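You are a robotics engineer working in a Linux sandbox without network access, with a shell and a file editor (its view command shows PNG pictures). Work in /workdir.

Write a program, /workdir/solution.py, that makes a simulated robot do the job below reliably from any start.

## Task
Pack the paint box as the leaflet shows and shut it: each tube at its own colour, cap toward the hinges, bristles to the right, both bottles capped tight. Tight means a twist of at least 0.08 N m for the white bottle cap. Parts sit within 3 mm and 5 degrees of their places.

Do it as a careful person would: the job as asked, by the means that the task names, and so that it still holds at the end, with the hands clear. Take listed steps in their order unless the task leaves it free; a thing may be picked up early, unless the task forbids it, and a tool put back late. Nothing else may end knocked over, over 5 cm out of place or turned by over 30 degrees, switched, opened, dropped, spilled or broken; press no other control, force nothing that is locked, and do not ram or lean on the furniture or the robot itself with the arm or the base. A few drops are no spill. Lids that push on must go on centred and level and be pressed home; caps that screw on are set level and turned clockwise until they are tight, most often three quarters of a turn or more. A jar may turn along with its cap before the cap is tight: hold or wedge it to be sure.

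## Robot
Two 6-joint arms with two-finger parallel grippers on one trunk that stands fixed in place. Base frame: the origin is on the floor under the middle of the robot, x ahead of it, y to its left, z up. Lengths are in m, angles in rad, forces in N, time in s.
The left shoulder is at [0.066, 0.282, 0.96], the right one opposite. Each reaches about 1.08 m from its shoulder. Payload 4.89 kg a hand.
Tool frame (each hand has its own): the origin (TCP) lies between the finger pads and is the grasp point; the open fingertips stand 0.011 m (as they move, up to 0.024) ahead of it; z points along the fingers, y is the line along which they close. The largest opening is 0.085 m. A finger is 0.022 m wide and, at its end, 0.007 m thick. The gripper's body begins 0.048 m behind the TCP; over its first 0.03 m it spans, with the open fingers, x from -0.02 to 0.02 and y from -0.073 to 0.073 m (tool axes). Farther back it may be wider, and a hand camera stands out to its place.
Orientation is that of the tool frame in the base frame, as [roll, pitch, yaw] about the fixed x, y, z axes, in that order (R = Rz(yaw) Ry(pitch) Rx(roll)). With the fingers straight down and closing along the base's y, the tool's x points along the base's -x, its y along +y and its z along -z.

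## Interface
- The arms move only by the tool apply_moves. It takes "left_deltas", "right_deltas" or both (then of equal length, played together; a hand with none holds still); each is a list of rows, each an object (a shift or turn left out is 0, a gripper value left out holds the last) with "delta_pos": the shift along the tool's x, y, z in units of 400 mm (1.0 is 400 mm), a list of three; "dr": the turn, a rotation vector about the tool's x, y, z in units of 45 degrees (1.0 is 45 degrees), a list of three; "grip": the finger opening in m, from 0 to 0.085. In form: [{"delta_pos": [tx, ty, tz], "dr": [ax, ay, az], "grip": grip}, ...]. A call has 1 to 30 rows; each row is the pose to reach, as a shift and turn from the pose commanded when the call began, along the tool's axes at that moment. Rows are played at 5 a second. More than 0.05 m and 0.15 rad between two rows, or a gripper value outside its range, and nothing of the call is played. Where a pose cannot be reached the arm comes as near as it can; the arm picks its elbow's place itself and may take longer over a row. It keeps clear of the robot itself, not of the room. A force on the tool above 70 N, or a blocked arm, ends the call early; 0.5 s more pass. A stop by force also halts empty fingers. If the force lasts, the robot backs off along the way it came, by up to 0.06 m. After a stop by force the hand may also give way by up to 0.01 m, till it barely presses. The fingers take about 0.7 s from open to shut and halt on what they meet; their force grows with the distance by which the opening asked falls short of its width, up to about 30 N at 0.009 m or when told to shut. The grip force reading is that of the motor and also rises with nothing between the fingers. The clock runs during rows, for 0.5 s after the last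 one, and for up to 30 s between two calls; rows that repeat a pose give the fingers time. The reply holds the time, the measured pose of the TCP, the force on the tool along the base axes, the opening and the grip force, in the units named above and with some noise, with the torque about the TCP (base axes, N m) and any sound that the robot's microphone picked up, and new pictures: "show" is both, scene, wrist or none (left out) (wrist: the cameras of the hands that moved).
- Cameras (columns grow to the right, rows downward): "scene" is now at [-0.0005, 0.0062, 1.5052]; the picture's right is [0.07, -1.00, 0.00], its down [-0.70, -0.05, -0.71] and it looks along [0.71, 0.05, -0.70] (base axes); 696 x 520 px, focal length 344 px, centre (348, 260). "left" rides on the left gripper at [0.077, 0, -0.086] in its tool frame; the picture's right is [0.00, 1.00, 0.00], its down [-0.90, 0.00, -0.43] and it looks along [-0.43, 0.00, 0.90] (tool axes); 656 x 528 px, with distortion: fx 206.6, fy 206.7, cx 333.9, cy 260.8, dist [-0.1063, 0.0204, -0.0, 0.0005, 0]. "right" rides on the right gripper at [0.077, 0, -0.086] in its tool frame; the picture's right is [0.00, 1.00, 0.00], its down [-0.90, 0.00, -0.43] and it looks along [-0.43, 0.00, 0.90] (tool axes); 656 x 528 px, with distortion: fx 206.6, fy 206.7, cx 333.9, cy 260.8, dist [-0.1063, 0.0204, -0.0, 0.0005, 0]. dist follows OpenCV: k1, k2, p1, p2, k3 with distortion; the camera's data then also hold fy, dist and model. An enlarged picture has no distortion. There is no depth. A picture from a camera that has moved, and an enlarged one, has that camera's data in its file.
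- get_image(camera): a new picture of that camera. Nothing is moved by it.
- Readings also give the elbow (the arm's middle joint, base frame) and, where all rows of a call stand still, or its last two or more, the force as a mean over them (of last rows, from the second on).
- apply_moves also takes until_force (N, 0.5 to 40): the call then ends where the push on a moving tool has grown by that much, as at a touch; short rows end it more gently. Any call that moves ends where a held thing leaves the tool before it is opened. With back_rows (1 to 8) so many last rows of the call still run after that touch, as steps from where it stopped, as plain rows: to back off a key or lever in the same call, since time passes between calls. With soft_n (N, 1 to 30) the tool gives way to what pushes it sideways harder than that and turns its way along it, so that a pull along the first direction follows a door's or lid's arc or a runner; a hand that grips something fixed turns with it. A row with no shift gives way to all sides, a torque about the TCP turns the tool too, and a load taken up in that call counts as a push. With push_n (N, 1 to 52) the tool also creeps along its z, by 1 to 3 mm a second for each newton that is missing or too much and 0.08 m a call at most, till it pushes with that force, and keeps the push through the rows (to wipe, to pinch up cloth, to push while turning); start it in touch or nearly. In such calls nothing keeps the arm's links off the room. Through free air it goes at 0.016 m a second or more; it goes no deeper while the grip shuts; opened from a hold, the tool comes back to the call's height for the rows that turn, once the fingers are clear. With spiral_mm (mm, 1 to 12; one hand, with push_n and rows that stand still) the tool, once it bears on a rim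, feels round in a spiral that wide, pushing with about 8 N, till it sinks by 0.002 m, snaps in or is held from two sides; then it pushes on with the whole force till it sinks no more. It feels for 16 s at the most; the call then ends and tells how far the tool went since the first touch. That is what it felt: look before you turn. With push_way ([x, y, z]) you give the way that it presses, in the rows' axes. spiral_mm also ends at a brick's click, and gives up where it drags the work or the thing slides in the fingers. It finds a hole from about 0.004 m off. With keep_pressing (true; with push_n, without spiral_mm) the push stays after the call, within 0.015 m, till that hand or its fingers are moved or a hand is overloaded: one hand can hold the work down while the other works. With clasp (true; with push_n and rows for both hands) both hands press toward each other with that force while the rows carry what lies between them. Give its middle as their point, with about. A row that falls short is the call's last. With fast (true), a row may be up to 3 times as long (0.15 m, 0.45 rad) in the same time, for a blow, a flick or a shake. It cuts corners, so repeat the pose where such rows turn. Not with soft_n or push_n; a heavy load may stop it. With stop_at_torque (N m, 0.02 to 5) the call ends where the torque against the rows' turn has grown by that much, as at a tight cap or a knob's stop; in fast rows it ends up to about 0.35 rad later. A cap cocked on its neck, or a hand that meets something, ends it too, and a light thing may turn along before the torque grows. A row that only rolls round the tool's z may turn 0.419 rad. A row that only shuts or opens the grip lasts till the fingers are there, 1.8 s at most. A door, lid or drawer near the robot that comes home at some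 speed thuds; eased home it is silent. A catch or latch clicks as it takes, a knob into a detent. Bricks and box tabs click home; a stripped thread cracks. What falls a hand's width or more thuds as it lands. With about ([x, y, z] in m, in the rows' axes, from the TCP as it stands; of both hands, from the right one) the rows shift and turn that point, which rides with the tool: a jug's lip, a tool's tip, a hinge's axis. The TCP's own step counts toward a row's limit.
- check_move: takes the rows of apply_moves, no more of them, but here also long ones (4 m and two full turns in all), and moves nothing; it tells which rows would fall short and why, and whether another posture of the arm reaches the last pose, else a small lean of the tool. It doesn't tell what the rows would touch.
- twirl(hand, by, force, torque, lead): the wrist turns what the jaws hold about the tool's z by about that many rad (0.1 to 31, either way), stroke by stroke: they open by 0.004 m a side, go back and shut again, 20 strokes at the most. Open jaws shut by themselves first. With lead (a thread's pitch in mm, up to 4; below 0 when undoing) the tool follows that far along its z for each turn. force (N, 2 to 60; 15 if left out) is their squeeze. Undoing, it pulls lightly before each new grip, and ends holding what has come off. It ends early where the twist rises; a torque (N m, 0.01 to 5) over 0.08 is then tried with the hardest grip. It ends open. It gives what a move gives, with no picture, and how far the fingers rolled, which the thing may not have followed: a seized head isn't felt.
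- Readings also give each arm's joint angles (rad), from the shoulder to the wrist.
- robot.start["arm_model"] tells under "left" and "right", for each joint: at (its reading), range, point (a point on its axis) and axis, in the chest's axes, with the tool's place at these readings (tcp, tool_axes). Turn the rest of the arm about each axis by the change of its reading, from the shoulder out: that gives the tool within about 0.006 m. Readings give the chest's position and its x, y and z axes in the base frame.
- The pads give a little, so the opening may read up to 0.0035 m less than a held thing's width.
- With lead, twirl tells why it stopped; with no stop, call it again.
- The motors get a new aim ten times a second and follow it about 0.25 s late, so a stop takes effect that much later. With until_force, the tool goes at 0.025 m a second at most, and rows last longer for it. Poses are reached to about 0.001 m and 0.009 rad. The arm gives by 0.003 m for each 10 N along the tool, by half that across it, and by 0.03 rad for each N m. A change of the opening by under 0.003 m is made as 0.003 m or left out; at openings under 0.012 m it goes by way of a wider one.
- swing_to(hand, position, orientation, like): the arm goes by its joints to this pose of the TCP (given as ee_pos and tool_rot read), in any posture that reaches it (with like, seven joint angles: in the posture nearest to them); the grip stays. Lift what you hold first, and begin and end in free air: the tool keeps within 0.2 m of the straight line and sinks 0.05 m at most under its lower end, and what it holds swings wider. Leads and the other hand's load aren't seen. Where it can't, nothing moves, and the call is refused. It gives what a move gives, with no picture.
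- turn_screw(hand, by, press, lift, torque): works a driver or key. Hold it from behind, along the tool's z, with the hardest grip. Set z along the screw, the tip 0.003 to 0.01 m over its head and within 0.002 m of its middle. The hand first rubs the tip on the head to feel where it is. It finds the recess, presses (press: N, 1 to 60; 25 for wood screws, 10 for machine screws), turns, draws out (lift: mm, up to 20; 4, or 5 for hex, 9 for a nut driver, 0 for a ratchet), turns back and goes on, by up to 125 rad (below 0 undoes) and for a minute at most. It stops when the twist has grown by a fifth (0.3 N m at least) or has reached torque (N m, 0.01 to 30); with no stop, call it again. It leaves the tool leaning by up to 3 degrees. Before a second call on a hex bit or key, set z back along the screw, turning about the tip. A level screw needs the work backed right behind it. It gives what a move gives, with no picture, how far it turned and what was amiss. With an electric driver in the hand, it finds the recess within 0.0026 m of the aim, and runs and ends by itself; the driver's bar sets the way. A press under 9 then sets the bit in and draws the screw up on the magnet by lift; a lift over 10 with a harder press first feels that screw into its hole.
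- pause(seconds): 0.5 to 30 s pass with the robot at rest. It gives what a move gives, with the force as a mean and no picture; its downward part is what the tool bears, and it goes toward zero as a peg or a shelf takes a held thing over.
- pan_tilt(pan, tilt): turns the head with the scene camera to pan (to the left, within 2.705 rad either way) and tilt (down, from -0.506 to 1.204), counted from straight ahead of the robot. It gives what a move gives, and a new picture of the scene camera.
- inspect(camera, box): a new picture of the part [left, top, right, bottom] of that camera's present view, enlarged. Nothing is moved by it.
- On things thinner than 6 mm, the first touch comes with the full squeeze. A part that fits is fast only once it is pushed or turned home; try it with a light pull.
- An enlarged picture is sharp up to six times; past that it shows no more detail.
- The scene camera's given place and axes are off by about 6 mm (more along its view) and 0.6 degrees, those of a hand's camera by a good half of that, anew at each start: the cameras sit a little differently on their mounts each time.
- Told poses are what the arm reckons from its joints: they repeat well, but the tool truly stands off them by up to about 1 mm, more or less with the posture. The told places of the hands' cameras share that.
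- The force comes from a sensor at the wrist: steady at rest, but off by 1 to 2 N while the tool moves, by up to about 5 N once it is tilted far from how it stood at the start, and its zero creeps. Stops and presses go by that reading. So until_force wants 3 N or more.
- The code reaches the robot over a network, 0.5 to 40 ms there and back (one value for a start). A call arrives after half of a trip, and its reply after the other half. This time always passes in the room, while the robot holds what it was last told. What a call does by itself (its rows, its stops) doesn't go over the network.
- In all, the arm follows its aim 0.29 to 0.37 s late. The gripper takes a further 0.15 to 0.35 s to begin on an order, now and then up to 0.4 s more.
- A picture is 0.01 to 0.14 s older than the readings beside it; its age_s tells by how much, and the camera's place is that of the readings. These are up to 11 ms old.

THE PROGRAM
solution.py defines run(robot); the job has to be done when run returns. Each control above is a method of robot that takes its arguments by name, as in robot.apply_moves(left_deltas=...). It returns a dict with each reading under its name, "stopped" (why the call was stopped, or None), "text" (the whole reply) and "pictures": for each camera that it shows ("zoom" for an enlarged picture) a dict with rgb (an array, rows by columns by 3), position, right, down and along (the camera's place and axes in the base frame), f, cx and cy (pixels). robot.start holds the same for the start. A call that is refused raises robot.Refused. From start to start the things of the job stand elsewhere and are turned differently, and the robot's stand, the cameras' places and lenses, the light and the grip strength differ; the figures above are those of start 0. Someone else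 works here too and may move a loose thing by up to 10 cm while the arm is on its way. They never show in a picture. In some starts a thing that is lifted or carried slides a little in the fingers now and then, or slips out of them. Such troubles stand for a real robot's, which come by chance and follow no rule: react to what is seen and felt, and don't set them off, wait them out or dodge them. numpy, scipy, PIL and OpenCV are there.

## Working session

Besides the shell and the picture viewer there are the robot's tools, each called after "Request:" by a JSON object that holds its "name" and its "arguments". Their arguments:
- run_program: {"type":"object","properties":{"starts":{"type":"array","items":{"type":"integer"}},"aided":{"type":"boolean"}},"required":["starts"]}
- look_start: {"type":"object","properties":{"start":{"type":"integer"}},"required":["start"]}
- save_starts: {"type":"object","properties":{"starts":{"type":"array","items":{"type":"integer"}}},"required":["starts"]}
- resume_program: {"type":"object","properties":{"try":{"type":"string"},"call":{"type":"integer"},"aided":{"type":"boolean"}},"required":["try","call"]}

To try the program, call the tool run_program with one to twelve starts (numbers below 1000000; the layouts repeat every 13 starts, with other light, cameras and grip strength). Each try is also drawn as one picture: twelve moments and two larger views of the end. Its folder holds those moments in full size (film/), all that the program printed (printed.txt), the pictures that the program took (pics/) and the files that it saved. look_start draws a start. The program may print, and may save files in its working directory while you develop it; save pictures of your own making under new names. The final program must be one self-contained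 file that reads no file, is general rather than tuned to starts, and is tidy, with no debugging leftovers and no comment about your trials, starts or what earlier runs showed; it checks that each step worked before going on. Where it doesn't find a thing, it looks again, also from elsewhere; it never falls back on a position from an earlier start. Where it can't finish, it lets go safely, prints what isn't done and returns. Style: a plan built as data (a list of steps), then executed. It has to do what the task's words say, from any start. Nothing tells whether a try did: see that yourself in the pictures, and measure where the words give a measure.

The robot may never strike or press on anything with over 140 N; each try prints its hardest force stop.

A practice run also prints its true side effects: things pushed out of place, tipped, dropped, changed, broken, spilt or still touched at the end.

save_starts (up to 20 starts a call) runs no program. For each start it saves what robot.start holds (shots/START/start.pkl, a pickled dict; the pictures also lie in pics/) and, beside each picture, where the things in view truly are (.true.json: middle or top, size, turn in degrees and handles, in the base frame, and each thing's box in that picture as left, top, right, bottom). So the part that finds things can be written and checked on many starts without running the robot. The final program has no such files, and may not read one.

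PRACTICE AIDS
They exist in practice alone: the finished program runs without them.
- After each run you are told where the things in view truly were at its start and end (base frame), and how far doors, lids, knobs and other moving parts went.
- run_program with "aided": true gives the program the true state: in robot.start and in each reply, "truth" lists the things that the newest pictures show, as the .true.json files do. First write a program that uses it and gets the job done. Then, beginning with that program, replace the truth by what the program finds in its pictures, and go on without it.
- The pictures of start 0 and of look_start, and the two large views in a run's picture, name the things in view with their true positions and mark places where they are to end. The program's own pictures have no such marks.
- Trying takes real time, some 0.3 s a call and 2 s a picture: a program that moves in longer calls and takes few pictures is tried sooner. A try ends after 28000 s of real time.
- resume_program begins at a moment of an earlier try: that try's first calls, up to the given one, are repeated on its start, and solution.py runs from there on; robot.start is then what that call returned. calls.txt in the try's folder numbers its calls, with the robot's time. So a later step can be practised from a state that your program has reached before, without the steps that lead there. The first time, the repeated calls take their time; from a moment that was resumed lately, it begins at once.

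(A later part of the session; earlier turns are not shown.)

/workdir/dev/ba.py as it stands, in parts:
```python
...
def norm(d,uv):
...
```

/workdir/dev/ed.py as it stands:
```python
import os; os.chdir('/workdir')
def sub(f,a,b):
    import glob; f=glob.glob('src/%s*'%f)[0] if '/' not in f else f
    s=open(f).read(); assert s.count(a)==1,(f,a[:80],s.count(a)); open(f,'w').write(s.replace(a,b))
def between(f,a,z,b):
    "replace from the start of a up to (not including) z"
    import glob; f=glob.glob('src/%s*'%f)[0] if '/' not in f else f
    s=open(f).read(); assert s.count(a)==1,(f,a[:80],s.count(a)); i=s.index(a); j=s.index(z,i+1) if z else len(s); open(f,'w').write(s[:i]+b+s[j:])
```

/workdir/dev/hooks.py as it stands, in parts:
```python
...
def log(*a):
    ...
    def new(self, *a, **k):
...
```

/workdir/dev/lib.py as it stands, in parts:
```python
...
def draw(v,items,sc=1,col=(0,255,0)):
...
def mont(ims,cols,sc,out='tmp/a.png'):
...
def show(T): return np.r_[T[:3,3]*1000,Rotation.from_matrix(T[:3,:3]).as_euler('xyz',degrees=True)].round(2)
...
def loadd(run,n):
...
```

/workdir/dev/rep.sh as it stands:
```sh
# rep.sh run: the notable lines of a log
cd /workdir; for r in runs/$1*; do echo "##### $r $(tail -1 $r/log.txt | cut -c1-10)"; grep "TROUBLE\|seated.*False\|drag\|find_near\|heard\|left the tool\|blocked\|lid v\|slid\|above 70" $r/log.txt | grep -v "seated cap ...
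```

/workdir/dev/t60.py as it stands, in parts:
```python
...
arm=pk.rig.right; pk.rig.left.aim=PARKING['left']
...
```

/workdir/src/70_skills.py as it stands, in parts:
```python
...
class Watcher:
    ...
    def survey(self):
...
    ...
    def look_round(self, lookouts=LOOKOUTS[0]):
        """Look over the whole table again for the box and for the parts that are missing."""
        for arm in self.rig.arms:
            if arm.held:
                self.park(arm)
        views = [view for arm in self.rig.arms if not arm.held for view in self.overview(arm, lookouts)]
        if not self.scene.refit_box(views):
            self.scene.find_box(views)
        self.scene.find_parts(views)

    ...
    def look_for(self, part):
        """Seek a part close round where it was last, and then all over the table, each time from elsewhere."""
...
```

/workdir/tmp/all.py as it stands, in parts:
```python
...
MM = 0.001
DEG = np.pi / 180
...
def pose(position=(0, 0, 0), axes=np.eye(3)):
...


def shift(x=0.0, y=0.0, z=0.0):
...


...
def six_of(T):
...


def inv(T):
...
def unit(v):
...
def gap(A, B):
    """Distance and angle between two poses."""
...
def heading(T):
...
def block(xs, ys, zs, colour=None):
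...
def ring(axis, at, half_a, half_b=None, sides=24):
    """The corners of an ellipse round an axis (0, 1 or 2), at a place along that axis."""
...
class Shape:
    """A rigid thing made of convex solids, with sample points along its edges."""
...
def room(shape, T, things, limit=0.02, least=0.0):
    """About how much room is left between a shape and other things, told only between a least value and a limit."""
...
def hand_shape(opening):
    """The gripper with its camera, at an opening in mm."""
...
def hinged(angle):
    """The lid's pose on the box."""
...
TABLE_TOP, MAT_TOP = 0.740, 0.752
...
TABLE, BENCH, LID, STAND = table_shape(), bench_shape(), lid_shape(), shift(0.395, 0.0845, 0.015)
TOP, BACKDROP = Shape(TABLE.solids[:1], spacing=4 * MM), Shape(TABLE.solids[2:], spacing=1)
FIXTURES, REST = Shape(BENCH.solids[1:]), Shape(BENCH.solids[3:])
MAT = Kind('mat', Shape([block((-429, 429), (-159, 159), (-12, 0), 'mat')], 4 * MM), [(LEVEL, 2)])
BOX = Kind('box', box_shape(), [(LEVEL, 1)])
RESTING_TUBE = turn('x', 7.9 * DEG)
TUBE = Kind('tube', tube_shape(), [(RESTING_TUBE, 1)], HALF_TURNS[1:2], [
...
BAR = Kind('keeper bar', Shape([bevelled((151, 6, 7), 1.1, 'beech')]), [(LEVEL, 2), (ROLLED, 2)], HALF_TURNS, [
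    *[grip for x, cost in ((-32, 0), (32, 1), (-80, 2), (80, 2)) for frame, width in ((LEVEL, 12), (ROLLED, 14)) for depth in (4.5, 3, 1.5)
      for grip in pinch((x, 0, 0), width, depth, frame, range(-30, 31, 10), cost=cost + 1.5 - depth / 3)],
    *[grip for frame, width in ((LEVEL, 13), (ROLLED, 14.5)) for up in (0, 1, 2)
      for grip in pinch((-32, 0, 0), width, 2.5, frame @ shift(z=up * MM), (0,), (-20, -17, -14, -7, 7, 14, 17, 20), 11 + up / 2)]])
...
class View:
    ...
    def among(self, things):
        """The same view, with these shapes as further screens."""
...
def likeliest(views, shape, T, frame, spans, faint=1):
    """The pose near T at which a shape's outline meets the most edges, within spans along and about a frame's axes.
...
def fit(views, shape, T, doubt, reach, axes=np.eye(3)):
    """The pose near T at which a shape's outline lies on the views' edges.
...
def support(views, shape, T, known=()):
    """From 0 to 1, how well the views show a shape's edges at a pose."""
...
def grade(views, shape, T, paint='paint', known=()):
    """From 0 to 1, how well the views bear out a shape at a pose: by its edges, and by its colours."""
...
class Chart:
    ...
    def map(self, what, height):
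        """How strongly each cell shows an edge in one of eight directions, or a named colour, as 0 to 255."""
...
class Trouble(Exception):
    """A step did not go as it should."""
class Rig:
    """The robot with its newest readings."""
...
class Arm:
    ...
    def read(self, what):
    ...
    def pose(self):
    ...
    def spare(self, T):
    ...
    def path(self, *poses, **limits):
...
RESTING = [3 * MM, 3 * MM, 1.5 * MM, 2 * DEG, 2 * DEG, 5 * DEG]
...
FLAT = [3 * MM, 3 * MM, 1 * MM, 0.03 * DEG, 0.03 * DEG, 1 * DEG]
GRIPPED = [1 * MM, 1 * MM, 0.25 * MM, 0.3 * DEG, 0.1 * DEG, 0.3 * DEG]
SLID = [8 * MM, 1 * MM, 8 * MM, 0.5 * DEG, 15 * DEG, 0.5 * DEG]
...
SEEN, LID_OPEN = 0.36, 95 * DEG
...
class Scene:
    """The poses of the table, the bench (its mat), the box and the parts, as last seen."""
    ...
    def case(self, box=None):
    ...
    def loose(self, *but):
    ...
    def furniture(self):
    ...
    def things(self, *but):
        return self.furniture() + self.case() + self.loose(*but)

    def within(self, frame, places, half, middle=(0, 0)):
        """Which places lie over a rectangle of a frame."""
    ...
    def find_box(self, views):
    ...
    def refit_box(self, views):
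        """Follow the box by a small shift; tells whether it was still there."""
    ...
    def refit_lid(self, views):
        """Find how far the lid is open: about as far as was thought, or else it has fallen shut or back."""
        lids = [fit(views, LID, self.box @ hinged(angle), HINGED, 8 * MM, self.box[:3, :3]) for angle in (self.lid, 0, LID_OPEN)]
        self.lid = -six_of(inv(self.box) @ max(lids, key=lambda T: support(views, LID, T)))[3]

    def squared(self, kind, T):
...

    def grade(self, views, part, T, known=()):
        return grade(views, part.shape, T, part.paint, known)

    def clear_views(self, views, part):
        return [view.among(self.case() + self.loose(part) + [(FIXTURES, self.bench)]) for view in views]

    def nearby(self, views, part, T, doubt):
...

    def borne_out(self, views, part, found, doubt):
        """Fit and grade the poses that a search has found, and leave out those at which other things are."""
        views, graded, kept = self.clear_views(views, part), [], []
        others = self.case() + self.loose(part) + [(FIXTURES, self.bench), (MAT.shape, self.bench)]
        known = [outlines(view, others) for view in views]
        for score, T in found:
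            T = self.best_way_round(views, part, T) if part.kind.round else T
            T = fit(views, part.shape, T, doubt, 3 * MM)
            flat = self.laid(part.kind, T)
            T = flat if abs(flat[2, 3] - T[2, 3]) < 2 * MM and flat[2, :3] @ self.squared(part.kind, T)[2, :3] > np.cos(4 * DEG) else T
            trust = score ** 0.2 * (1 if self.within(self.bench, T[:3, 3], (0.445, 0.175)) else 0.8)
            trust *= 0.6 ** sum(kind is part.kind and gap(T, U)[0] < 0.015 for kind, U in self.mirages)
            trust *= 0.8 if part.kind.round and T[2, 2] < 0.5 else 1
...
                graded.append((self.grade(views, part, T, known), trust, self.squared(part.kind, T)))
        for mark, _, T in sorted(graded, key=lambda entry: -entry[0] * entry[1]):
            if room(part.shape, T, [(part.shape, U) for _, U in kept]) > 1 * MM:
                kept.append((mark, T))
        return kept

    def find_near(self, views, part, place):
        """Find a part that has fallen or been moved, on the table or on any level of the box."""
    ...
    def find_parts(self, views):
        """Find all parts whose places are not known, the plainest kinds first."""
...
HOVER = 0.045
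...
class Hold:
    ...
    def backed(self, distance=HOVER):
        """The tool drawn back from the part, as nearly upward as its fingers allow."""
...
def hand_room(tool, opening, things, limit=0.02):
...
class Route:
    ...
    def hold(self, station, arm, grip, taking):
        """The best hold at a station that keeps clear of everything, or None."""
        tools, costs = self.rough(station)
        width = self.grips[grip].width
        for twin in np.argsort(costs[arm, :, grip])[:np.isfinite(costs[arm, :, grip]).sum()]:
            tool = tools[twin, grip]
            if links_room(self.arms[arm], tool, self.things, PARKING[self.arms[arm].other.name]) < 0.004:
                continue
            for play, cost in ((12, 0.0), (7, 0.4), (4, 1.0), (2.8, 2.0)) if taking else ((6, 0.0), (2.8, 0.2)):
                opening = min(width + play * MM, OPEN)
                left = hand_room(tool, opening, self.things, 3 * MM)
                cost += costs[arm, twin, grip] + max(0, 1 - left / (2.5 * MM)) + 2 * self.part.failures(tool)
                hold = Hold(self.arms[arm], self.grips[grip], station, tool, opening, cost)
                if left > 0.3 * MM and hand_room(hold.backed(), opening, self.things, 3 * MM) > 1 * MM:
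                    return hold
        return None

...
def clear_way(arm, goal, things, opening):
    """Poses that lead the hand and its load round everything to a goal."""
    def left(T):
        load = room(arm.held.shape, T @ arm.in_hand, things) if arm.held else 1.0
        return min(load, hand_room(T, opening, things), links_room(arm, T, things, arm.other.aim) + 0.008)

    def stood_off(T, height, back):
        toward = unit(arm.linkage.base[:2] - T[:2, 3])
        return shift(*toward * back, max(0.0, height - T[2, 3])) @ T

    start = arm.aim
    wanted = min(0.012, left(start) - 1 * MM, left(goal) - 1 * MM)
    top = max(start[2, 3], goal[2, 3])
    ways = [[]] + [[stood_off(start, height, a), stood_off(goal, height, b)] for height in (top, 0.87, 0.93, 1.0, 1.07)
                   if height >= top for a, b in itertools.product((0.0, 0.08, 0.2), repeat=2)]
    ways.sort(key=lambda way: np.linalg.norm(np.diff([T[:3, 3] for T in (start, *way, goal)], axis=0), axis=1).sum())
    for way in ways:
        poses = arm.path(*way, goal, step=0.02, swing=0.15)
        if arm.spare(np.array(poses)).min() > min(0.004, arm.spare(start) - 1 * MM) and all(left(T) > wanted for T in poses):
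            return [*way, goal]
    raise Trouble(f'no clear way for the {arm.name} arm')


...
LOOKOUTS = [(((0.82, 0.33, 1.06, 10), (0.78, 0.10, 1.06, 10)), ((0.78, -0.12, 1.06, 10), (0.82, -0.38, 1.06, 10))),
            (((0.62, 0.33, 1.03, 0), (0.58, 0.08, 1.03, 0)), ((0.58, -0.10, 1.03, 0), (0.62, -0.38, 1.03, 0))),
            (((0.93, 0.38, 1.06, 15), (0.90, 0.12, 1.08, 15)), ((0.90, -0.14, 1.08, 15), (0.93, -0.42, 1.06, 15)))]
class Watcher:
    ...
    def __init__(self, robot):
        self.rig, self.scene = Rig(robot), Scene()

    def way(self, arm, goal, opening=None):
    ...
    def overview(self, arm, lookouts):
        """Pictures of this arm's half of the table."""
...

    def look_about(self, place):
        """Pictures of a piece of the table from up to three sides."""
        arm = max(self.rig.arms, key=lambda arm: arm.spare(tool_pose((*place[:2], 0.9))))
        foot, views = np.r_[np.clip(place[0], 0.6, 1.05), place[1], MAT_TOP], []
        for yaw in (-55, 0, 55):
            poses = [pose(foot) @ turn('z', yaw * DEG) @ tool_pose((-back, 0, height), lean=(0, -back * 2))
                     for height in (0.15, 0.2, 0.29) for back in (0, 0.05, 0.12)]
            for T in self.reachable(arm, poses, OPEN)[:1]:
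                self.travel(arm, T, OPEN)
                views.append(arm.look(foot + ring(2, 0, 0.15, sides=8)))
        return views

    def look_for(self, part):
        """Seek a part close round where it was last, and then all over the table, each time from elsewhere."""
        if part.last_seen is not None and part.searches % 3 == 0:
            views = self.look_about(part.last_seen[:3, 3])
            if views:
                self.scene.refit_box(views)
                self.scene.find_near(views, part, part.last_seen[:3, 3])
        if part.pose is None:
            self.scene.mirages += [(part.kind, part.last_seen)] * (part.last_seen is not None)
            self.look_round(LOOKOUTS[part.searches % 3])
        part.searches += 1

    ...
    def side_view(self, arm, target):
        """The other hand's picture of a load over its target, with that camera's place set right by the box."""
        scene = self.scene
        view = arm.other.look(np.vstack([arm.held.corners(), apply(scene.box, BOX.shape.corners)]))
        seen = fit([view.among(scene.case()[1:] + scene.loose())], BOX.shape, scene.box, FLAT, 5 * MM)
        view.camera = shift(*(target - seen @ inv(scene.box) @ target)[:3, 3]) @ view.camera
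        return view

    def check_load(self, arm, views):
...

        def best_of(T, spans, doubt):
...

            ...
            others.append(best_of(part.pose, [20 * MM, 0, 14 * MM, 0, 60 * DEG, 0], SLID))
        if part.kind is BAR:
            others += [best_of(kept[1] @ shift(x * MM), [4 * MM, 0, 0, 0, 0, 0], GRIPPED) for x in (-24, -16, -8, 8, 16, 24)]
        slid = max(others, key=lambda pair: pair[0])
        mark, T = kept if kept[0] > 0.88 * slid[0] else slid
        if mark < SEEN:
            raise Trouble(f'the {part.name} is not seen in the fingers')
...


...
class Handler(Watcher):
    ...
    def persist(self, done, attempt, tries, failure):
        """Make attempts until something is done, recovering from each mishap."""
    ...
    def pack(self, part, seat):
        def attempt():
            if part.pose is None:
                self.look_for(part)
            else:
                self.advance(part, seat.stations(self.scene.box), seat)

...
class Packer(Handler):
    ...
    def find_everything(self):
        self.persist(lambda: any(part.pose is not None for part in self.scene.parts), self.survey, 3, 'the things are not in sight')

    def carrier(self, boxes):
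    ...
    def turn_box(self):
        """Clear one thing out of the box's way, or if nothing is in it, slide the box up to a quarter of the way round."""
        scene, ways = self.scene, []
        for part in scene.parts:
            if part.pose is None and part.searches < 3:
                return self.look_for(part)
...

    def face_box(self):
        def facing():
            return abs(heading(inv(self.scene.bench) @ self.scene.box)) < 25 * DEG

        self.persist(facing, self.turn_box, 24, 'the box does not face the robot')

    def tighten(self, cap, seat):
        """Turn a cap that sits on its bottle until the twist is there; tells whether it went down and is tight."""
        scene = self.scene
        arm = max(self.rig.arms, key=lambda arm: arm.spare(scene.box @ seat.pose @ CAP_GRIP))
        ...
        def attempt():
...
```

```bash
cd /workdir && cat > tmp/e.py <<'E'
exec(open('dev/ed.py').read())
sub('25', '''FIXTURES, REST = Shape(BENCH.solids[1:]), Shape(BENCH.solids[3:])
''', '''FIXTURES, REST = Shape(BENCH.solids[1:]), Shape(BENCH.solids[3:])
# A touch from behind would throw the lid shut, so the hands give it a wider berth there.
LID_BERTH = Shape([block((-160, 160), (-206.3, -2.3), (28, 44)), *LID.solids[1:]])
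''')
sub('55', '''        return self.furniture() + self.case() + self.loose(*but)
''', '''        """All that the hands keep clear of, the large things first."""
        return self.furniture() + [(BOX.shape, self.box), (LID_BERTH, self.box @ hinged(self.lid))] + self.loose(*but)
''')
sub('55', '''    def grade(self, views, part, T, known=()):
        return grade(views, part.shape, T, part.paint, known)
''', '''    def grade(self, views, part, T, known=()):
        """How well the views bear out a part at a pose, and not at all if it would be sunk in the mat."""
        corners = part.corners(T)
        sunk = self.within(self.bench, corners, (0.42, 0.15)) & (corners[:, 2] < MAT_TOP - 6 * MM)
        return 0.0 if sunk.any() else grade(views, part.shape, T, part.paint, known)
''')
sub('60', '''                if left > 0.3 * MM and hand_room(hold.backed(), opening, self.things, 3 * MM) > 1 * MM:
''', '''                if left > 0.3 * MM and all(hand_room(T, opening, self.things, 3 * MM) > 1 * MM
                                           for T in (hold.backed(), shift(z=HOVER) @ tool)):
''')
between('60', '''    start = arm.aim
    wanted''', '''    raise Trouble(f'no clear way''', '''    def wanted(T, widening):
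        return min(0.012, *(margin - 1 * MM + widening * np.dot(gap(end, T), (1, 0.1)) for end, margin in ends))

    start = arm.aim
    ends, top = [(T, left(T)) for T in (start, goal)], max(start[2, 3], goal[2, 3])
    ways = [[]] + [[stood_off(start, height, a), stood_off(goal, height, b)] for height in (top, 0.87, 0.93, 1.0, 1.07)
                   if height >= top for a, b in itertools.product((0.0, 0.08, 0.2), repeat=2)]
    ways.sort(key=lambda way: np.linalg.norm(np.diff([T[:3, 3] for T in (start, *way, goal)], axis=0), axis=1).sum())
    for widening, way in itertools.product((0.12, 0.03), ways):
        poses = arm.path(*way, goal, step=0.02, swing=0.15)
        if (arm.spare(np.array(poses)).min() > min(0.004, arm.spare(start) - 1 * MM)
                and all(left(T) > wanted(T, widening) for T in poses)):
            return [*way, goal]
''')
sub('60', '''    """Poses that lead the hand and its load round everything to a goal."""''', '''    """Poses that lead the hand and its load round everything to a goal. Only its two ends may be tight."""''')
sub('70', '''        seen = fit([view.among(scene.case()[1:] + scene.loose())], BOX.shape, scene.box, FLAT, 5 * MM)
''', '''        views, facing = [view.among(scene.case()[1:] + scene.loose())], pose(scene.box[:3, 3], view.camera[:3, :3])
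        seen = fit(views, BOX.shape, likeliest(views, BOX.shape, scene.box, facing, [12 * MM, 12 * MM, 0, 0, 0, 0]), FAR_OFF, 3 * MM)
''')
sub('55', '''GRIPPED = ''', '''FAR_OFF = [3 * MM, 3 * MM, 3 * MM, 0.2 * DEG, 0.2 * DEG, 0.3 * DEG]
GRIPPED = ''')
E
python tmp/e.py && python dev/t60.py | tail -22 | cut -c1-120
cat > dev/t62.py <<'E'
# side views: old vs new camera correction, load error against truth
exec(open('dev/lib.py').read())
import re
for run in sys.argv[1:]:
    E=[]
    for n in [int(m) for m in re.findall(r'load v(\d+)',open(run+'/log.txt').read())][::3]:
        a,S=loadd(run,n-1); b,S=loadd(run,n)
        if a.d['held'] is None: continue
        part=S.parts[a.d['held']]; part.pose=a.tool@a.d['in_hand']; b.screens.append((hand_shape(round(b.d['other'][1]/MM)),b.d['other'][0]))
        views=[b.among(S.case()[1:]+S.loose())]; facing=pose(S.box[:3,3],b.camera[:3,:3])
        old=fit(views,BOX.shape,S.box,FLAT,5*MM); new=fit(views,BOX.shape,likeliest(views,BOX.shape,S.box,facing,[12*MM,12*MM,0,0,0,0]),FAR_OFF,3*MM)
        t=part.pose; ray=unit(t[:3,3]-b.camera[:3,3]); d=((old@inv(S.box)@t)-(new@inv(S.box)@t))[:3,3]; d-=ray*(d@ray)
        E.append([support(views,BOX.shape,old),support(views,BOX.shape,new),np.linalg.norm(d)*1e3])
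    E=np.array(E); print(run,'support old min/mean',E[:,0].min().round(2),E[:,0].mean().round(2),'new',E[:,1].min().round(2),E[:,1].mean().round(2),'diff mm',E[:,2].round(1))
E
python dev/t62.py runs/036_start51 runs/036_start47 runs/036_start46 runs/036_start54
```

```text
[ 664.3   -34.9   825.3  -160.08    0.06  -91.62] [688.29  -4.97 759.02  -0.01  -0.01  88.51] [868.45  22.72 752.55   0.
[ 622.9  -330.3   770.97 -160.09    0.05  -90.01]
[array([ 611.65,  -77.52,  827.99, -160.08,    0.06,  -91.62]), array([ 622.9 , -330.3 ,  827.99, -160.09,    0.05,  -90
[ 645.64  -56.43  827.99 -160.08    0.06  -91.62] load 61 hand 31 links 30 roll -1.15
[ 611.65  -77.52  827.99 -160.08    0.06  -91.62] load 93 hand 61 links 30 roll -1.16
[ 611.65  -77.52  827.99 -160.08    0.06  -91.62] load 93 hand 61 links 30 roll -1.16
[ 613.52 -119.65  827.99 -160.09    0.06  -91.35] load 90 hand 57 links 30 roll -1.24
[ 615.4  -161.78  827.99 -160.09    0.05  -91.08] load 88 hand 55 links 30 roll -1.32
[ 617.28 -203.91  827.99 -160.09    0.05  -90.81] load 85 hand 58 links 30 roll -1.40
[ 619.15 -246.04  827.99 -160.09    0.05  -90.54] load 83 hand 84 links 30 roll -1.48
[ 621.03 -288.17  827.99 -160.09    0.05  -90.28] load 81 hand 100 links 30 roll -1.57
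[ 622.9  -330.3   827.99 -160.09    0.05  -90.01] load 80 hand 100 links 30 roll -1.66
[ 622.9  -330.3   827.99 -160.09    0.05  -90.01] load 80 hand 100 links 30 roll -1.66
[ 622.9  -330.3   815.97 -160.09    0.05  -90.01] load 81 hand 100 links 30 roll -1.66
[ 622.9  -330.3   815.97 -160.09    0.05  -90.01] load 81 hand 100 links 30 roll -1.66
runs/036_start51 support old min/mean 0.19 0.27 new 0.71 0.75 diff mm [6.2 7.9 5.2 5.5 1.3 1.2 4.8]
runs/036_start47 support old min/mean 0.69 0.73 new 0.69 0.73 diff mm [0.1 0.1 0.1 0.1 0.1 0.1 0.2 0.1 0.1 0.1 0.  0.1 0.1]
runs/036_start46 support old min/mean 0.67 0.73 new 0.67 0.73 diff mm [0.  0.1 0.  0.  0.1 0.1 0.2 0.1 0.1 0.1 0.1 0.1]
runs/036_start54 support old min/mean 0.76 0.79 new 0.76 0.79 diff mm [0.1 0.  0.  0.  0.  0.1 0.1 0.1 0.1 0.1 0.1 0.1]
```

```bash
cd /workdir && sh dev/rep.sh 036_start4 150 20; sh dev/rep.sh 036_start5[245] 150 20; grep -h "^ *[0-9/]* route keeper" runs/036_start46/log.txt | cut -c1-220
```

```text
##### runs/036_start46   895/566 
   17/12   lid v6 95.3 [67, 32, 67]
  411/289 == step 11 slide the divider in
  870/554   lid v146 95.43 [80, 0, 80]
  891/564   lid v147 -0.01 [70, 71, 25]
##### runs/036_start47  1260/767 
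   17/12   lid v6 95.01 [65, 27, 65]
  102/38   slid [  -1.5   66.3   -1.6   -0.     0.  -176.5]
  121/47    > apply_moves stopped in row 2 (right hand): the held thing left the tool; the commanded pose is now the measured one
  121/47 TROUBLE the right arm was stopped: stopped in row 2 (right hand): the held thing left the tool; the commanded pose is now the measured one [6
  136/57   find_near v19 keeper bar [36, 38, 39, 40] [682.2 115.5 760.8  99.1  -0.   88.4] err [-2.8 -0.5  1.8]
  266/127   slid [ -6.8 -30.1  -1.3  -0.   -0.  -88.2]
  314/158   slid [-0.   9.  -1.3 -0.  -0.   0.3]
  604/402 == step 11 slide the divider in
  777/523 TROUBLE the fingers did not close on the cap [30, 40] [31, 42]
  781/528 TROUBLE the cap is not where it was [5, 5] [7, 6]
  791/535   find_near v139 cap [34, 46, 70, 85] [ 856.9 -100.7  757.1    1.1   -0.3  -91.3] 
  909/577 TROUBLE the cap is not where it was [5, 6] [8, 9]
  919/584   find_near v154 cap [72, 72, 73, 73] [ 813.4 -117.4  759.1    0.     0.   -91.3] 
 1099/667    > apply_moves stopped in row 2 (left hand): the held thing left the tool; the commanded pose is now the measured one
 1099/667 TROUBLE the left arm was stopped: stopped in row 2 (left hand): the held thing left the tool; the commanded pose is now the measured one [62
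 1116/676   find_near v179 brush [25, 27, 28, 31] False 
 1210/739 seated brush False [54] [-3.4 -0.8  0.3 -0.  -0.9  0.6] err [-0.3  2.7 -0.1]
 1210/739   drag ('left', array([753.9, 147.6, 810.8, 180. ,   0. ,  89. ]), array([ 1. , -4.9,  0. ]))
 1233/753   lid v206 95.49 [79, 0, 79]
 1256/765   lid v207 -0.03 [62, 62, 27]
##### runs/036_start49   917/569 
   17/12   lid v6 96.44 [59, 35, 59]
  350/251 == step 11 slide the divider in
  888/555   lid v149 95.39 [74, 0, 74]
  912/567   lid v150 -0.1 [60, 59, 17]
##### runs/036_start52   785/520 
   17/12   lid v6 95.17 [66, 37, 66]
  341/251 == step 11 slide the divider in
  757/505   lid v141 95.38 [73, 0, 73]
  781/518   lid v142 -0.25 [66, 66, 19]
##### runs/036_start54   788/512 
   17/12   lid v6 95.58 [64, 33, 64]
  348/255 == step 11 slide the divider in
  758/497   lid v141 95.51 [78, 0, 78]
  783/510   lid v142 -0.03 [64, 64, 49]
##### runs/036_start55   782/520 
   16/12   lid v6 95.15 [64, 33, 64]
  348/258 == step 11 slide the divider in
  756/507   lid v139 95.52 [79, 0, 79]
  777/518   lid v140 -0.07 [70, 70, 26]
  323/237 route keeper bar 4s r(0.64,0.23) y-87 l0/1 o7 c1.9 | r^(0.61,0.06) y-0 l45/-0 o6 c1.8 | l^(0.67,0.09) y-0 l-45/0 o12 c2.3 | l(0.85,0.11) y90 l0/0 o6 c1.8
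  350/250 route keeper bar 1s r^(0.61,0.06) y-0 l45/0 o6 c1.3 | l^(0.67,0.09) y-0 l-45/0 o12 c2.3 | l(0.85,0.11) y90 l0/0 o6 c1.8
  373/263 route keeper bar 0s l(0.85,0.11) y89 l0/0 o6 c0.4
```

```bash
cd /workdir && awk -F/ '$1+0>=745 && $1+0<=935' runs/036_start47/log.txt | cut -c1-170; awk -F/ '$1+0>=1085 && $1+0<=1232' runs/036_start47/log.txt | grep -v "jaws\|feel\|box v" | cut -c1-170
```

```text
  745/500 route bottle 0s r(0.78,-0.02) y89 l40/-1 o6 c1.3
  751/502   box v128 True [ 0.1 -0.1  0.6  0.   0.   0.2]
  751/503   load v129 [61, 62] [ 0.4 -0.3 -0.4 -0.  -0.  -0.1] err [-0.   0.5  0.3]
  753/505   box v130 True [ 0.1  0.2  0.1 -0.  -0.  -0.1]
  753/506   load v131 [71, 71] [-0.1  0.2  0.1  0.  -0.  -0. ] err [-0.4  0.6  0.3]
  761/511   feel 0.3 [-0.7  0.2  0.3] [ 1.4  0.4 -0.4]
  762/512   jaws 37.2 -> 37.2 0.1 [ 1.6  0.7 -0.6]
  763/514   box v132 True [-0.3  0.1 -0.1  0.   0.   0. ]
  763/514 seated bottle True [85] [-0.  -0.5  0.4  0.1  0.1 -0.5] err [0.2 1.2 0.6]
  763/514 == step 15 screw a cap on tight
  763/514 route cap 0s r(0.85,-0.16) y-1 l0/0 o12 c0.7 | r(0.78,0.03) y-1 l0/-0 o6 c0.0
  769/518   settled v134 cap [29, 30, 40] [-3.  -0.4  5.   2.7 -2.2 -0. ]
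  769/518     
  773/520   feel -0.4 [ 0.1  0.2 -0.4] [ 0.3 -0.6 -0.1]
  775/521   jaws 16.0 -> 16.0 0.0 [-0.1 -0.2  0.3]
  776/522   jaws 37.0 -> 37.2 0.0 [ 0.  -0.4 -0.2]
  777/523 TROUBLE the fingers did not close on the cap [30, 40] [31, 42]
  778/524 route cap 0s r(0.85,-0.16) y-1 l-2/-12 o12 c0.1 | r(0.78,0.03) y-1 l-0/-10 o6 c0.1
  781/528   settled v136 cap [5, 5, 5] [ 3.   1.7 -3.  -2.5  2.1  0. ]
  781/528 TROUBLE the cap is not where it was [5, 5] [7, 6]
  791/535   box v139 True [-0.5 -0.8 -1.5  0.  -0.   0. ]
  791/535   find_near v139 cap [34, 46, 70, 85] [ 856.9 -100.7  757.1    1.1   -0.3  -91.3] 
  791/535 route cap 0s r(0.86,-0.10) y-1 l-0/-1 o12 c0.7 | r(0.78,0.03) y-1 l0/-0 o6 c0.0
  814/539   settled v141 cap [70, 70, 64] [ 0.4 -0.5  2.  -1.1  0.3  0. ]
  814/539     
  819/542   feel -0.0 [ 0.3  0.2 -0. ] [ 0.3 -0.3  0.4]
  820/543   jaws 16.0 -> 24.8 27.5 [-0.2 -0.8  0.4]
  822/544 route cap 0s r(0.78,0.03) y-1 l0/0 o6 c0.0
  823/546   box v142 True [ 0.3 -0.   0.8 -0.  -0.  -0. ]
  823/547   load v143 [64, 65] [-0.3 -0.   0.  -0.  -0.   0. ] 
  825/549   box v144 True [ 0.   0.1  0.4 -0.   0.  -0. ]
  825/550   load v145 [77, 74] [ 0.1 -0.1 -0.1 -0.   0.  -0. ] 
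  829/552   feel -0.2 [ 0.   0.  -0.2] [ 0.2 -0.2 -0.1]
  830/553   jaws 30.8 -> 31.2 0.1 [ 0.1 -0.3  0.2]
  831/555   box v146 True [ 0.1 -0.6  0.1 -0.  -0.   0.1]
  831/555 seated cap True [66] [-0.  -0.3  1.6  0.7  0.  -0.2] 
  837/557   jaws 85.0 -> 85.2 0.0 [ 1.2  0.  -0.3]
  840/559   box v147 True [ 1.  -0.2 -0.7 -0.   0.   0.3]
  846/564   feel 0.2 [-0.2  0.7  0.2] [0.5 0.6 0.4]
  894/565    > twirl fingers rolled: 9.372 | strokes: 6 | stopped: the twist at the wrist rose to the torque asked for
  896/566   jaws 35.0 -> 34.8 0.0 [-0.3  0.2 -0.4]
  900/571   box v149 True [-0.1 -0.1  0.2  0.  -0.  -0.3]
  900/571   settled v149 cap [71, 72, 72] [ 0.2  0.3 -2.3  1.9 -2.2 -0. ]
  900/571     
  900/571 seated cap True [72] [ 0.1  0.   0.4  1.9 -2.2 -0.3] 
  900/571 == step 16 screw a cap on tight
  900/571 route cap 0s r(0.86,-0.10) y-1 l0/-0 o12 c0.0 | r(0.78,-0.02) y-1 l-0/-0 o6 c0.0
  905/573   jaws 85.0 -> 85.2 0.0 [-0.4  0.7 -0.6]
  909/577   settled v151 cap [5, 5, 6] [ 2.4  3.7 -0.  -0.  -0.   0. ]
  909/577 TROUBLE the cap is not where it was [5, 6] [8, 9]
  919/584   box v154 True [-1.1  0.4  0.4  0.   0.   0.1]
  919/584   find_near v154 cap [72, 72, 73, 73] [ 813.4 -117.4  759.1    0.     0.   -91.3] 
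  919/584 route cap 0s r(0.81,-0.12) y-1 l0/-0 o12 c0.0 | r(0.78,-0.02) y-1 l0/-0 o6 c0.0
 1088/659 seated brush True [62] [-0.1 -0.5 -0.2  0.4 -0.3  0.1] err [ 0.2  0.6 -1.1]
 1088/659 == step 18 lay a brush in the racks
 1088/659 route brush 0s l(0.77,-0.17) y87 l-10/-12 o12 c0.7 | l(0.78,0.20) y88 l-10/-12 o6 c0.7
 1093/663   settled v176 brush [62, 62, 57] [ 0.2  1.6  0.   0.  -0.   1.1]
 1093/663     err [79.6 -1.6 -1.1]
 1099/667    > apply_moves stopped in row 2 (left hand): the held thing left the tool; the commanded pose is now the measured one
 1099/667 TROUBLE the left arm was stopped: stopped in row 2 (left hand): the held thing left the tool; the commanded pose is now the measured one [62, 57] [62, 57]
 1116/676   find_near v179 brush [25, 27, 28, 31] False 
 1137/686   found v183 ('brush', [772.0, -190.0, 768.0])
 1137/686 route brush 0s l(0.77,-0.17) y86 l-1/-12 o12 c0.8 | l(0.78,0.20) y89 l-0/-12 o6 c0.7
 1152/691   settled v185 brush [39, 62, 62] [-0.2  2.2 -1.   0.  -0.8  1.8]
 1152/691     err [79.4 -1.4 -1.6]
 1158/695 route brush 0s l(0.78,0.20) y89 l-0/-12 o6 c0.4
 1162/698   load v187 [43, 50] [-0.7 -0.1 -0.1  0.1 -3.2 -0.3] err [-25.8   2.7  46.7]
 1162/698 route brush 0s l(0.78,0.20) y88 l-3/-12 o6 c0.6
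 1164/701   load v189 [48, 47] [-0.1  0.1  0.1  0.  -0.  -0.1] err [-24.8   1.1  44.8]
 1166/704   load v191 [40, 38] [ 0.1  0.  -0.  -0.   0.  -0.1] err [-24.8   0.9  10. ]
 1174/709    > apply_moves stopped in row 9 (left hand): touch
 1176/712 seated brush True [50] [ 0.7  0.2 -0.4  0.2 -0.1 -0.8] err [-24.9   0.3  -1.7]
 1176/712 == step 19 lay a brush in the racks
 1176/712 route brush 2s l(0.70,-0.17) y-91 l-10/12 o12 c0.8 | l(0.76,0.20) y-90 l-10/12 o3 c1.8
 1186/717   settled v194 brush [71, 69, 63] [ 0.3  0.9 -0.2 -0.   0.   0.5]
 1186/717     err [-0.6 -0.2 -1.2]
 1192/721 route brush 0s l(0.76,0.20) y-90 l-10/12 o3 c1.4
 1195/724   load v196 [63, 63] [-0.1 -0.2 -0.2 -0.   0.   0.1] err [-0.7 -0.1 -0.9]
 1197/727   load v198 [60, 63] [-0.   0.5 -0.4 -0.1 -0.1 -0.3] err [ 0.2 -0.7 -1.1]
 1210/739   settled v201 brush [39, 54, 54] [-0.1 -1.2  0.1  0.1 -0.  -0.7]
 1210/739     err [-0.3  2.7 -0.1]
 1210/739 seated brush False [54] [-3.4 -0.8  0.3 -0.  -0.9  0.6] err [-0.3  2.7 -0.1]
 1210/739 route brush 3s 
 1210/739   drag ('left', array([753.9, 147.6, 810.8, 180. ,   0. ,  89. ]), array([ 1. , -4.9,  0. ]))
 1217/743   settled v203 brush [63, 63, 63] [ 2.5 -0.1 -0.5 -0.   0.8 -0.6]
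 1217/743     err [-0.4  0.4 -0.9]
 1222/745    > apply_moves stopped in row 13 (left hand): touch
 1224/746   press [ -0.2  -0.2 -10.9] [-0.8  0.   3.1] [-0.1 -0.   0. ]
 1228/751   settled v205 brush [58, 61, 60] [-4.1  0.3  0.2  0.   0.1 -0. ]
 1228/751     err [-0.1  0.7 -0.5]
 1228/751 seated brush True [60] [-0.1  0.6  0.1 -0.   0.   0. ] err [-0.1  0.7 -0.5]
 1228/751 == step 20 shut the lid
```

```bash
cd /workdir && cat > tmp/e.py <<'E'
exec(open('dev/ed.py').read())
sub('55', '''        self.lid = -six_of(inv(self.box) @ max(lids, key=lambda T: support(views, LID, T)))[3]
''', '''        mark, T = max(((support(views, LID, T), T) for T in lids), key=lambda pair: pair[0])
        if mark > SEEN:
            self.lid = -six_of(inv(self.box) @ T)[3]

    def follow_box(self, views):
        """Find the box in views of the whole table, though it may have been moved or its lid may have fallen."""
        if not self.refit_box(views):
            self.refit_lid(views)
            if not self.refit_box(views):
                self.find_box(views)

    def need_open_lid(self):
        if self.lid < 80 * DEG:
            raise Trouble('the lid has fallen shut')
''')
sub('70', '''        if not self.scene.refit_box(views):
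            self.scene.find_box(views)
        self.scene.find_parts(views)''', '''        self.scene.follow_box(views)
        self.scene.find_parts(views)''')
sub('72', '''        def attempt():
            if part.pose is None:
                self.look_for(part)''', '''        def attempt():
            self.scene.need_open_lid()
            if part.pose is None:
                self.look_for(part)''')
sub('75', '''        scene, ways = self.scene, []
''', '''        scene, ways = self.scene, []
        scene.need_open_lid()
''')
sub('75', '''    def face_box(self):
        def facing():
            return abs(heading(inv(self.scene.bench) @ self.scene.box)) < 25 * DEG

        self.persist(facing, self.turn_box, 24, 'the box does not face the robot')
''', '''    def face_box(self):
        """Turn the box round if need be, and then survey afresh, as its inside gives the cameras better marks."""
        def facing():
            return abs(heading(inv(self.scene.bench) @ self.scene.box)) < 25 * DEG

        if not facing():
            self.persist(facing, self.turn_box, 24, 'the box does not face the robot')
            self.find_everything()
''')
sub('75', '''        self.persist(lambda: any(part.pose is not None for part in self.scene.parts), self.survey, 3, 'the things are not in sight')
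''', '''        surveys = []
        self.persist(lambda: surveys, lambda: surveys.append(self.survey()), 3, 'the things are not in sight')
''')
E
python tmp/e.py; grep -n "def survey" -A28 src/70_skills.py
```

```text
55:    def survey(self):
56-        """Find the table, the bench, the box and the parts, and how each camera shows grey and sits on its hand."""
57-        scene, sights = self.scene, []
58-        for arm in self.rig.arms:
59-            views = self.overview(arm, LOOKOUTS[0])
60-            arm.grey = grey_of(views)
61-            for view in views:
62-                view.grey = arm.grey
63-            pads = arm.look(apply(arm.pose, pad_shape(round(arm.width / MM, 1)).corners), 0.006)
64-            pads.screens = []
65-            sights.append((arm, views, pads))
66-        everything = [view for _, views, _ in sights for view in views]
67-        scene.find_box(everything)
68-        for arm, views, pads in sights:
69-            arm.mount = calibrate(views, pads, scene.box)
70-        scene.find_bench(everything)
71-        scene.find_table(everything)
72-        if not scene.refit_box(everything):
73-            raise Trouble('the box is not clearly seen')
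74-        scene.refit_lid(everything)
75-        if abs(heading(inv(scene.bench) @ scene.box)) > 90 * DEG:
76-            everything += [view for arm in self.rig.arms[::-1] for view in self.overview(arm, LOOKOUTS[1])]
77-        scene.find_parts(everything)
78-
79-    def look_round(self, lookouts=LOOKOUTS[0]):
80-        """Look over the whole table again for the box and for the parts that are missing."""
81-        for arm in self.rig.arms:
82-            if arm.held:
83-                self.park(arm)
```

```bash
cd /workdir && cat > tmp/e.py <<'E'
exec(open('dev/ed.py').read())
sub('75', '''        surveys = []
        self.persist(lambda: surveys, lambda: surveys.append(self.survey()), 3, 'the things are not in sight')
''', '''        rounds, self.surveyed = iter(LOOKOUTS), False
        self.persist(lambda: self.surveyed, lambda: self.survey(next(rounds)), len(LOOKOUTS), 'the things are not in sight')
''')
sub('70', '''    def survey(self):''', '''    def survey(self, lookouts):''')
sub('70', '''            views = self.overview(arm, LOOKOUTS[0])
''', '''            views = self.overview(arm, lookouts)
            if not views:
                raise Trouble(f'the {arm.name} hand has no place to look from')
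''')
sub('70', '''        scene.find_parts(everything)
''', '''        scene.find_parts(everything)
        self.surveyed = True
''')
sub('70', '''        self.rig, self.scene = Rig(robot), Scene()
''', '''        self.rig, self.scene, self.surveyed = Rig(robot), Scene(), False
''')
E
python tmp/e.py; cat > dev/t63.py <<'E'
# find_near again on saved views
exec(open('dev/lib.py').read())
run=sys.argv[1]; ns=list(map(int,sys.argv[3:])); V=[]
for n in ns:
    v,S=loadd(run,n); v.screens.append((hand_shape(round(v.d['other'][1]/MM)),v.d['other'][0])); V.append(v)
part=[p for p in S.parts if p.pose is None and sys.argv[2] in p.name][0]
tr=[a['centre'] for v in V for a in v.d['truth'] if sys.argv[2] in a['name']]; print(tr[:3])
_b=Scene.borne_out
def b(self,*a):
    r=_b(self,*a); print([(round(m,2),show(T).tolist()) for m,T in r[:4]]); return r
Scene.borne_out=b
S.refit_box(V); S.find_near(V,part,np.array(eval(os.environ['P'])))
mont([v.rgb[::-1,::-1,::-1] for v in V],3,.7)
E
P="(.686,.027,.759)" python dev/t63.py runs/036_start50 bar 13 14 15;  P="(.70,-.05,.759)" python dev/t63.py runs/036_start50 bar 17 18 19; P="(.772,-.19,.768)" python dev/t63.py runs/036_start47 brush 177 178 179
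```

```text
[[0.697, -0.025, 0.759], [0.697, -0.025, 0.759], [0.697, -0.025, 0.759]]
[(np.float64(0.47), [679.95, -35.34, 780.06, 6.52, 0.11, 88.65]), (np.float64(0.34), [694.84, 23.48, 762.13, -8.28, 1.35, 87.8]), (np.float64(0.33), [584.08, 33.73, 726.24, 75.39, -1.23, 89.75]), (np.float64(0.19), [656.53, 99.26, 749.05, -9.9, -2.08, 90.26])]
[[0.697, -0.025, 0.759], [0.697, -0.025, 0.759], [0.697, -0.025, 0.759]]
[(np.float64(0.2), [683.12, -23.18, 770.51, 2.18, 4.42, 84.48]), (np.float64(0.23), [650.57, -66.37, 756.39, 15.16, -1.37, 90.14]), (0.0, [699.54, -0.05, 741.89, -6.13, 1.39, 87.66])]
[[0.695, -0.189, 0.769], [0.807, 0.185, 0.782], [0.695, -0.189, 0.769]]
[(np.float64(0.47), [694.5, -186.94, 767.03, 0.0, 0.0, -91.17]), (np.float64(0.37), [774.17, -189.25, 765.9, -0.0, -4.9, -94.78]), (np.float64(0.21), [768.72, -185.12, 784.37, 0.0, 0.0, -92.53]), (np.float64(0.2), [698.9, -180.04, 793.26, 0.0, 0.0, -91.43])]
```

View /workdir/tmp/a.png

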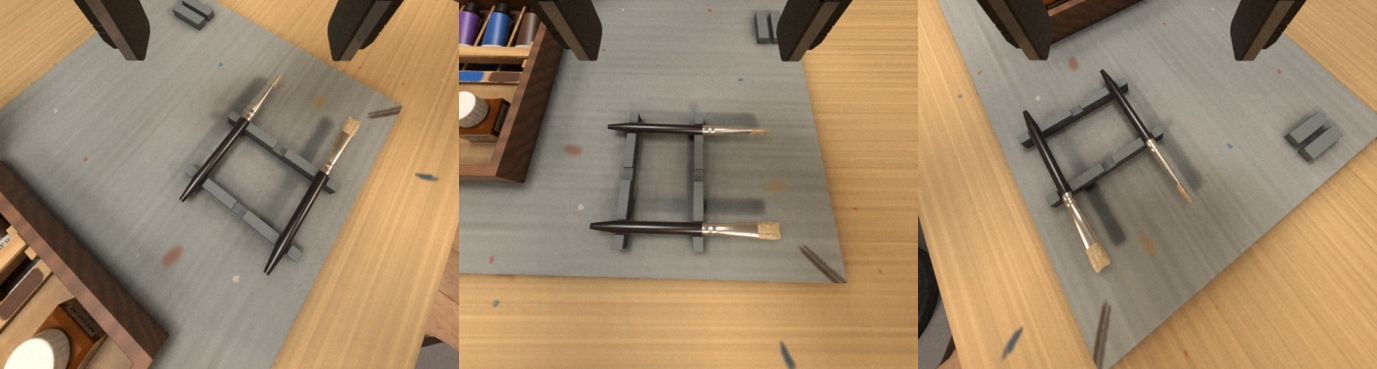

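```bash
cd /workdir && cat >> dev/t63.py <<'E'
if len(os.environ.get('T','')):
    T=eval(os.environ['T']); W=S.clear_views(V,part); print(S.grade(W,part,T),support(W,part.shape,T),[round(support([w],part.shape,T),2) for w in W])
    mont([draw(w,[(part.shape,T)]) for w in W],3,.7)
E
T="pose((.697,-.025,.759))@turn('z',88.5*DEG)" P="(.686,.027,.759)" python dev/t63.py runs/036_start50 bar 13 14 15
```

```text
[[0.697, -0.025, 0.759], [0.697, -0.025, 0.759], [0.697, -0.025, 0.759]]
[(np.float64(0.47), [679.95, -35.34, 780.06, 6.52, 0.11, 88.65]), (np.float64(0.34), [694.84, 23.48, 762.13, -8.28, 1.35, 87.8]), (np.float64(0.33), [584.08, 33.73, 726.24, 75.39, -1.23, 89.75]), (np.float64(0.19), [656.53, 99.26, 749.05, -9.9, -2.08, 90.26])]
0.25191024305594223 0.25191024305594223 [np.float64(0.24), np.float64(0.16), np.float64(0.35)]
```

View /workdir/tmp/a.png

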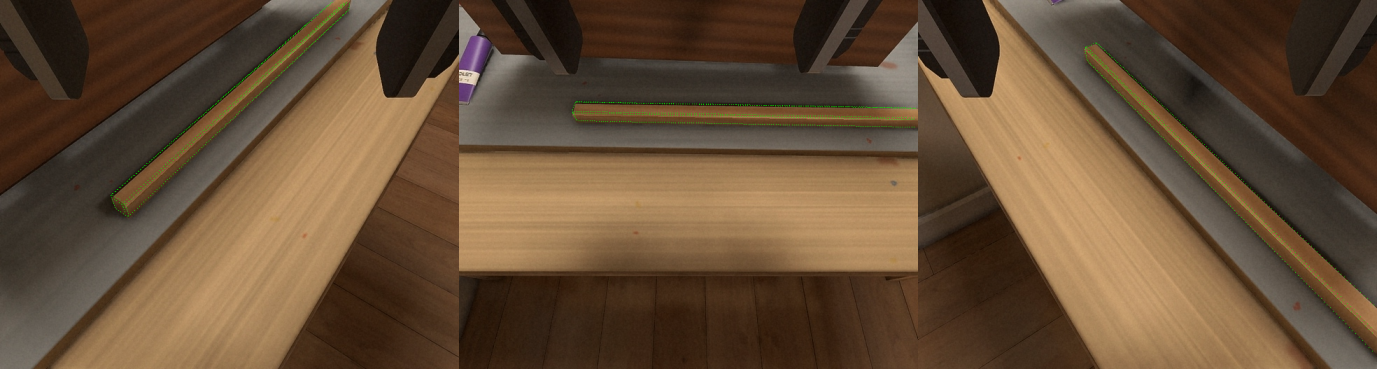

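```bash
cd /workdir && cat > tmp/e.py <<'E'
exec(open('dev/ed.py').read())
sub('55', '''            T = fit(views, part.shape, T, doubt, 3 * MM)
            flat =''', '''            if part.kind is BAR:
                T = fit(views, part.shape, T, RESTING, 3 * MM)
                T = likeliest(views, part.shape, T, T, [0.06, 0, 0, 0, 0, 0])
            T = fit(views, part.shape, T, doubt, 3 * MM)
            flat =''')
sub('55', '''            if any(room(part.shape, shift(z=up) @ T, self.case() + self.loose(part), 0, -2.5 * MM) > -2.5 * MM for up in (0, 2 * MM)):
''', '''            if self.possible(part, T):
''')
sub('55', '''    def borne_out(self''', '''    def possible(self, part, T):
        """Whether a part could be at a pose: not inside anything else, and not up in the air."""
        others = self.case() + self.loose(part)
        return (any(room(part.shape, shift(z=up) @ T, others, 0, -2.5 * MM) > -2.5 * MM for up in (0, 2 * MM))
                and room(part.shape, T, self.furniture() + others, 8 * MM, 7 * MM) < 7 * MM)

    def borne_out(self''')
sub('70', '''    def look_about(self, place):''', '''    def look_about(self, place, radius=0.15):''')
sub('70', '''ring(2, 0, 0.15, sides=8)''', '''ring(2, 0, radius, sides=8)''')
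sub('70', '''self.look_about(part.last_seen[:3, 3])''', '''self.look_about(part.last_seen[:3, 3], max(0.15, 0.1 + part.kind.radius))''')
E
python tmp/e.py; P="(.686,.027,.759)" python dev/t63.py runs/036_start50 bar 13 14 15; P="(.70,-.05,.759)" python dev/t63.py runs/036_start50 bar 17 18 19;  P="(.842,.317,.759)" python dev/t63.py runs/036_start51 bar 83 84 85; P="(.682,.117,.759)" python dev/t63.py runs/036_start47 bar 17 18 19
(python dev/surv.py 036_start46 036_start47 036_start49 036_start50 035_start40 035_start43 035_start44 > tmp/o1 & python dev/surv.py 036_start51 036_start52 036_start54 036_start55 035_start45 035_start48 > tmp/o2; wait; cat tmp/o1 tmp/o2)
```

```text
[[0.697, -0.025, 0.759], [0.697, -0.025, 0.759], [0.697, -0.025, 0.759]]
[(np.float64(0.31), [699.72, -24.44, 753.54, 0.0, 0.0, 89.86]), (np.float64(0.35), [583.08, 28.38, 729.97, 82.14, -3.75, 90.2]), (np.float64(0.2), [655.9, 129.13, 751.41, -11.34, -2.09, 90.22])]
[[0.697, -0.025, 0.759], [0.697, -0.025, 0.759], [0.697, -0.025, 0.759]]
[(np.float64(0.21), [684.6, -10.77, 769.31, 1.93, 5.2, 83.7]), (np.float64(0.23), [650.39, -25.9, 757.43, 15.37, -1.59, 90.3]), (0.0, [699.12, -23.27, 741.89, -8.43, 1.35, 87.72])]
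[[0.843, 0.316, 0.759], [0.843, 0.316, 0.759], [0.843, 0.316, 0.759]]
[(np.float64(0.61), [844.31, 315.91, 756.75, -2.11, -0.17, 135.45]), (np.float64(0.3), [822.36, 454.33, 748.19, 27.86, 0.37, 0.41]), (np.float64(0.19), [961.03, 285.46, 785.34, 83.51, -2.55, 92.25]), (np.float64(0.15), [976.94, 293.34, 762.55, 82.33, 0.45, 89.99])]
[[0.685, 0.116, 0.759], [0.685, 0.116, 0.759], [0.685, 0.116, 0.759]]
[(np.float64(0.53), [682.19, 115.49, 760.8, 99.19, -0.04, 88.44]), (np.float64(0.24), [656.24, 78.55, 734.85, 90.0, 0.0, 88.78]), (0.0, [672.78, 110.78, 745.29, 84.72, -1.02, 88.92])]
Still running in the background as job /tmp/bash_jobs.1000/9835e60ab3f4 (pid 11495).
```

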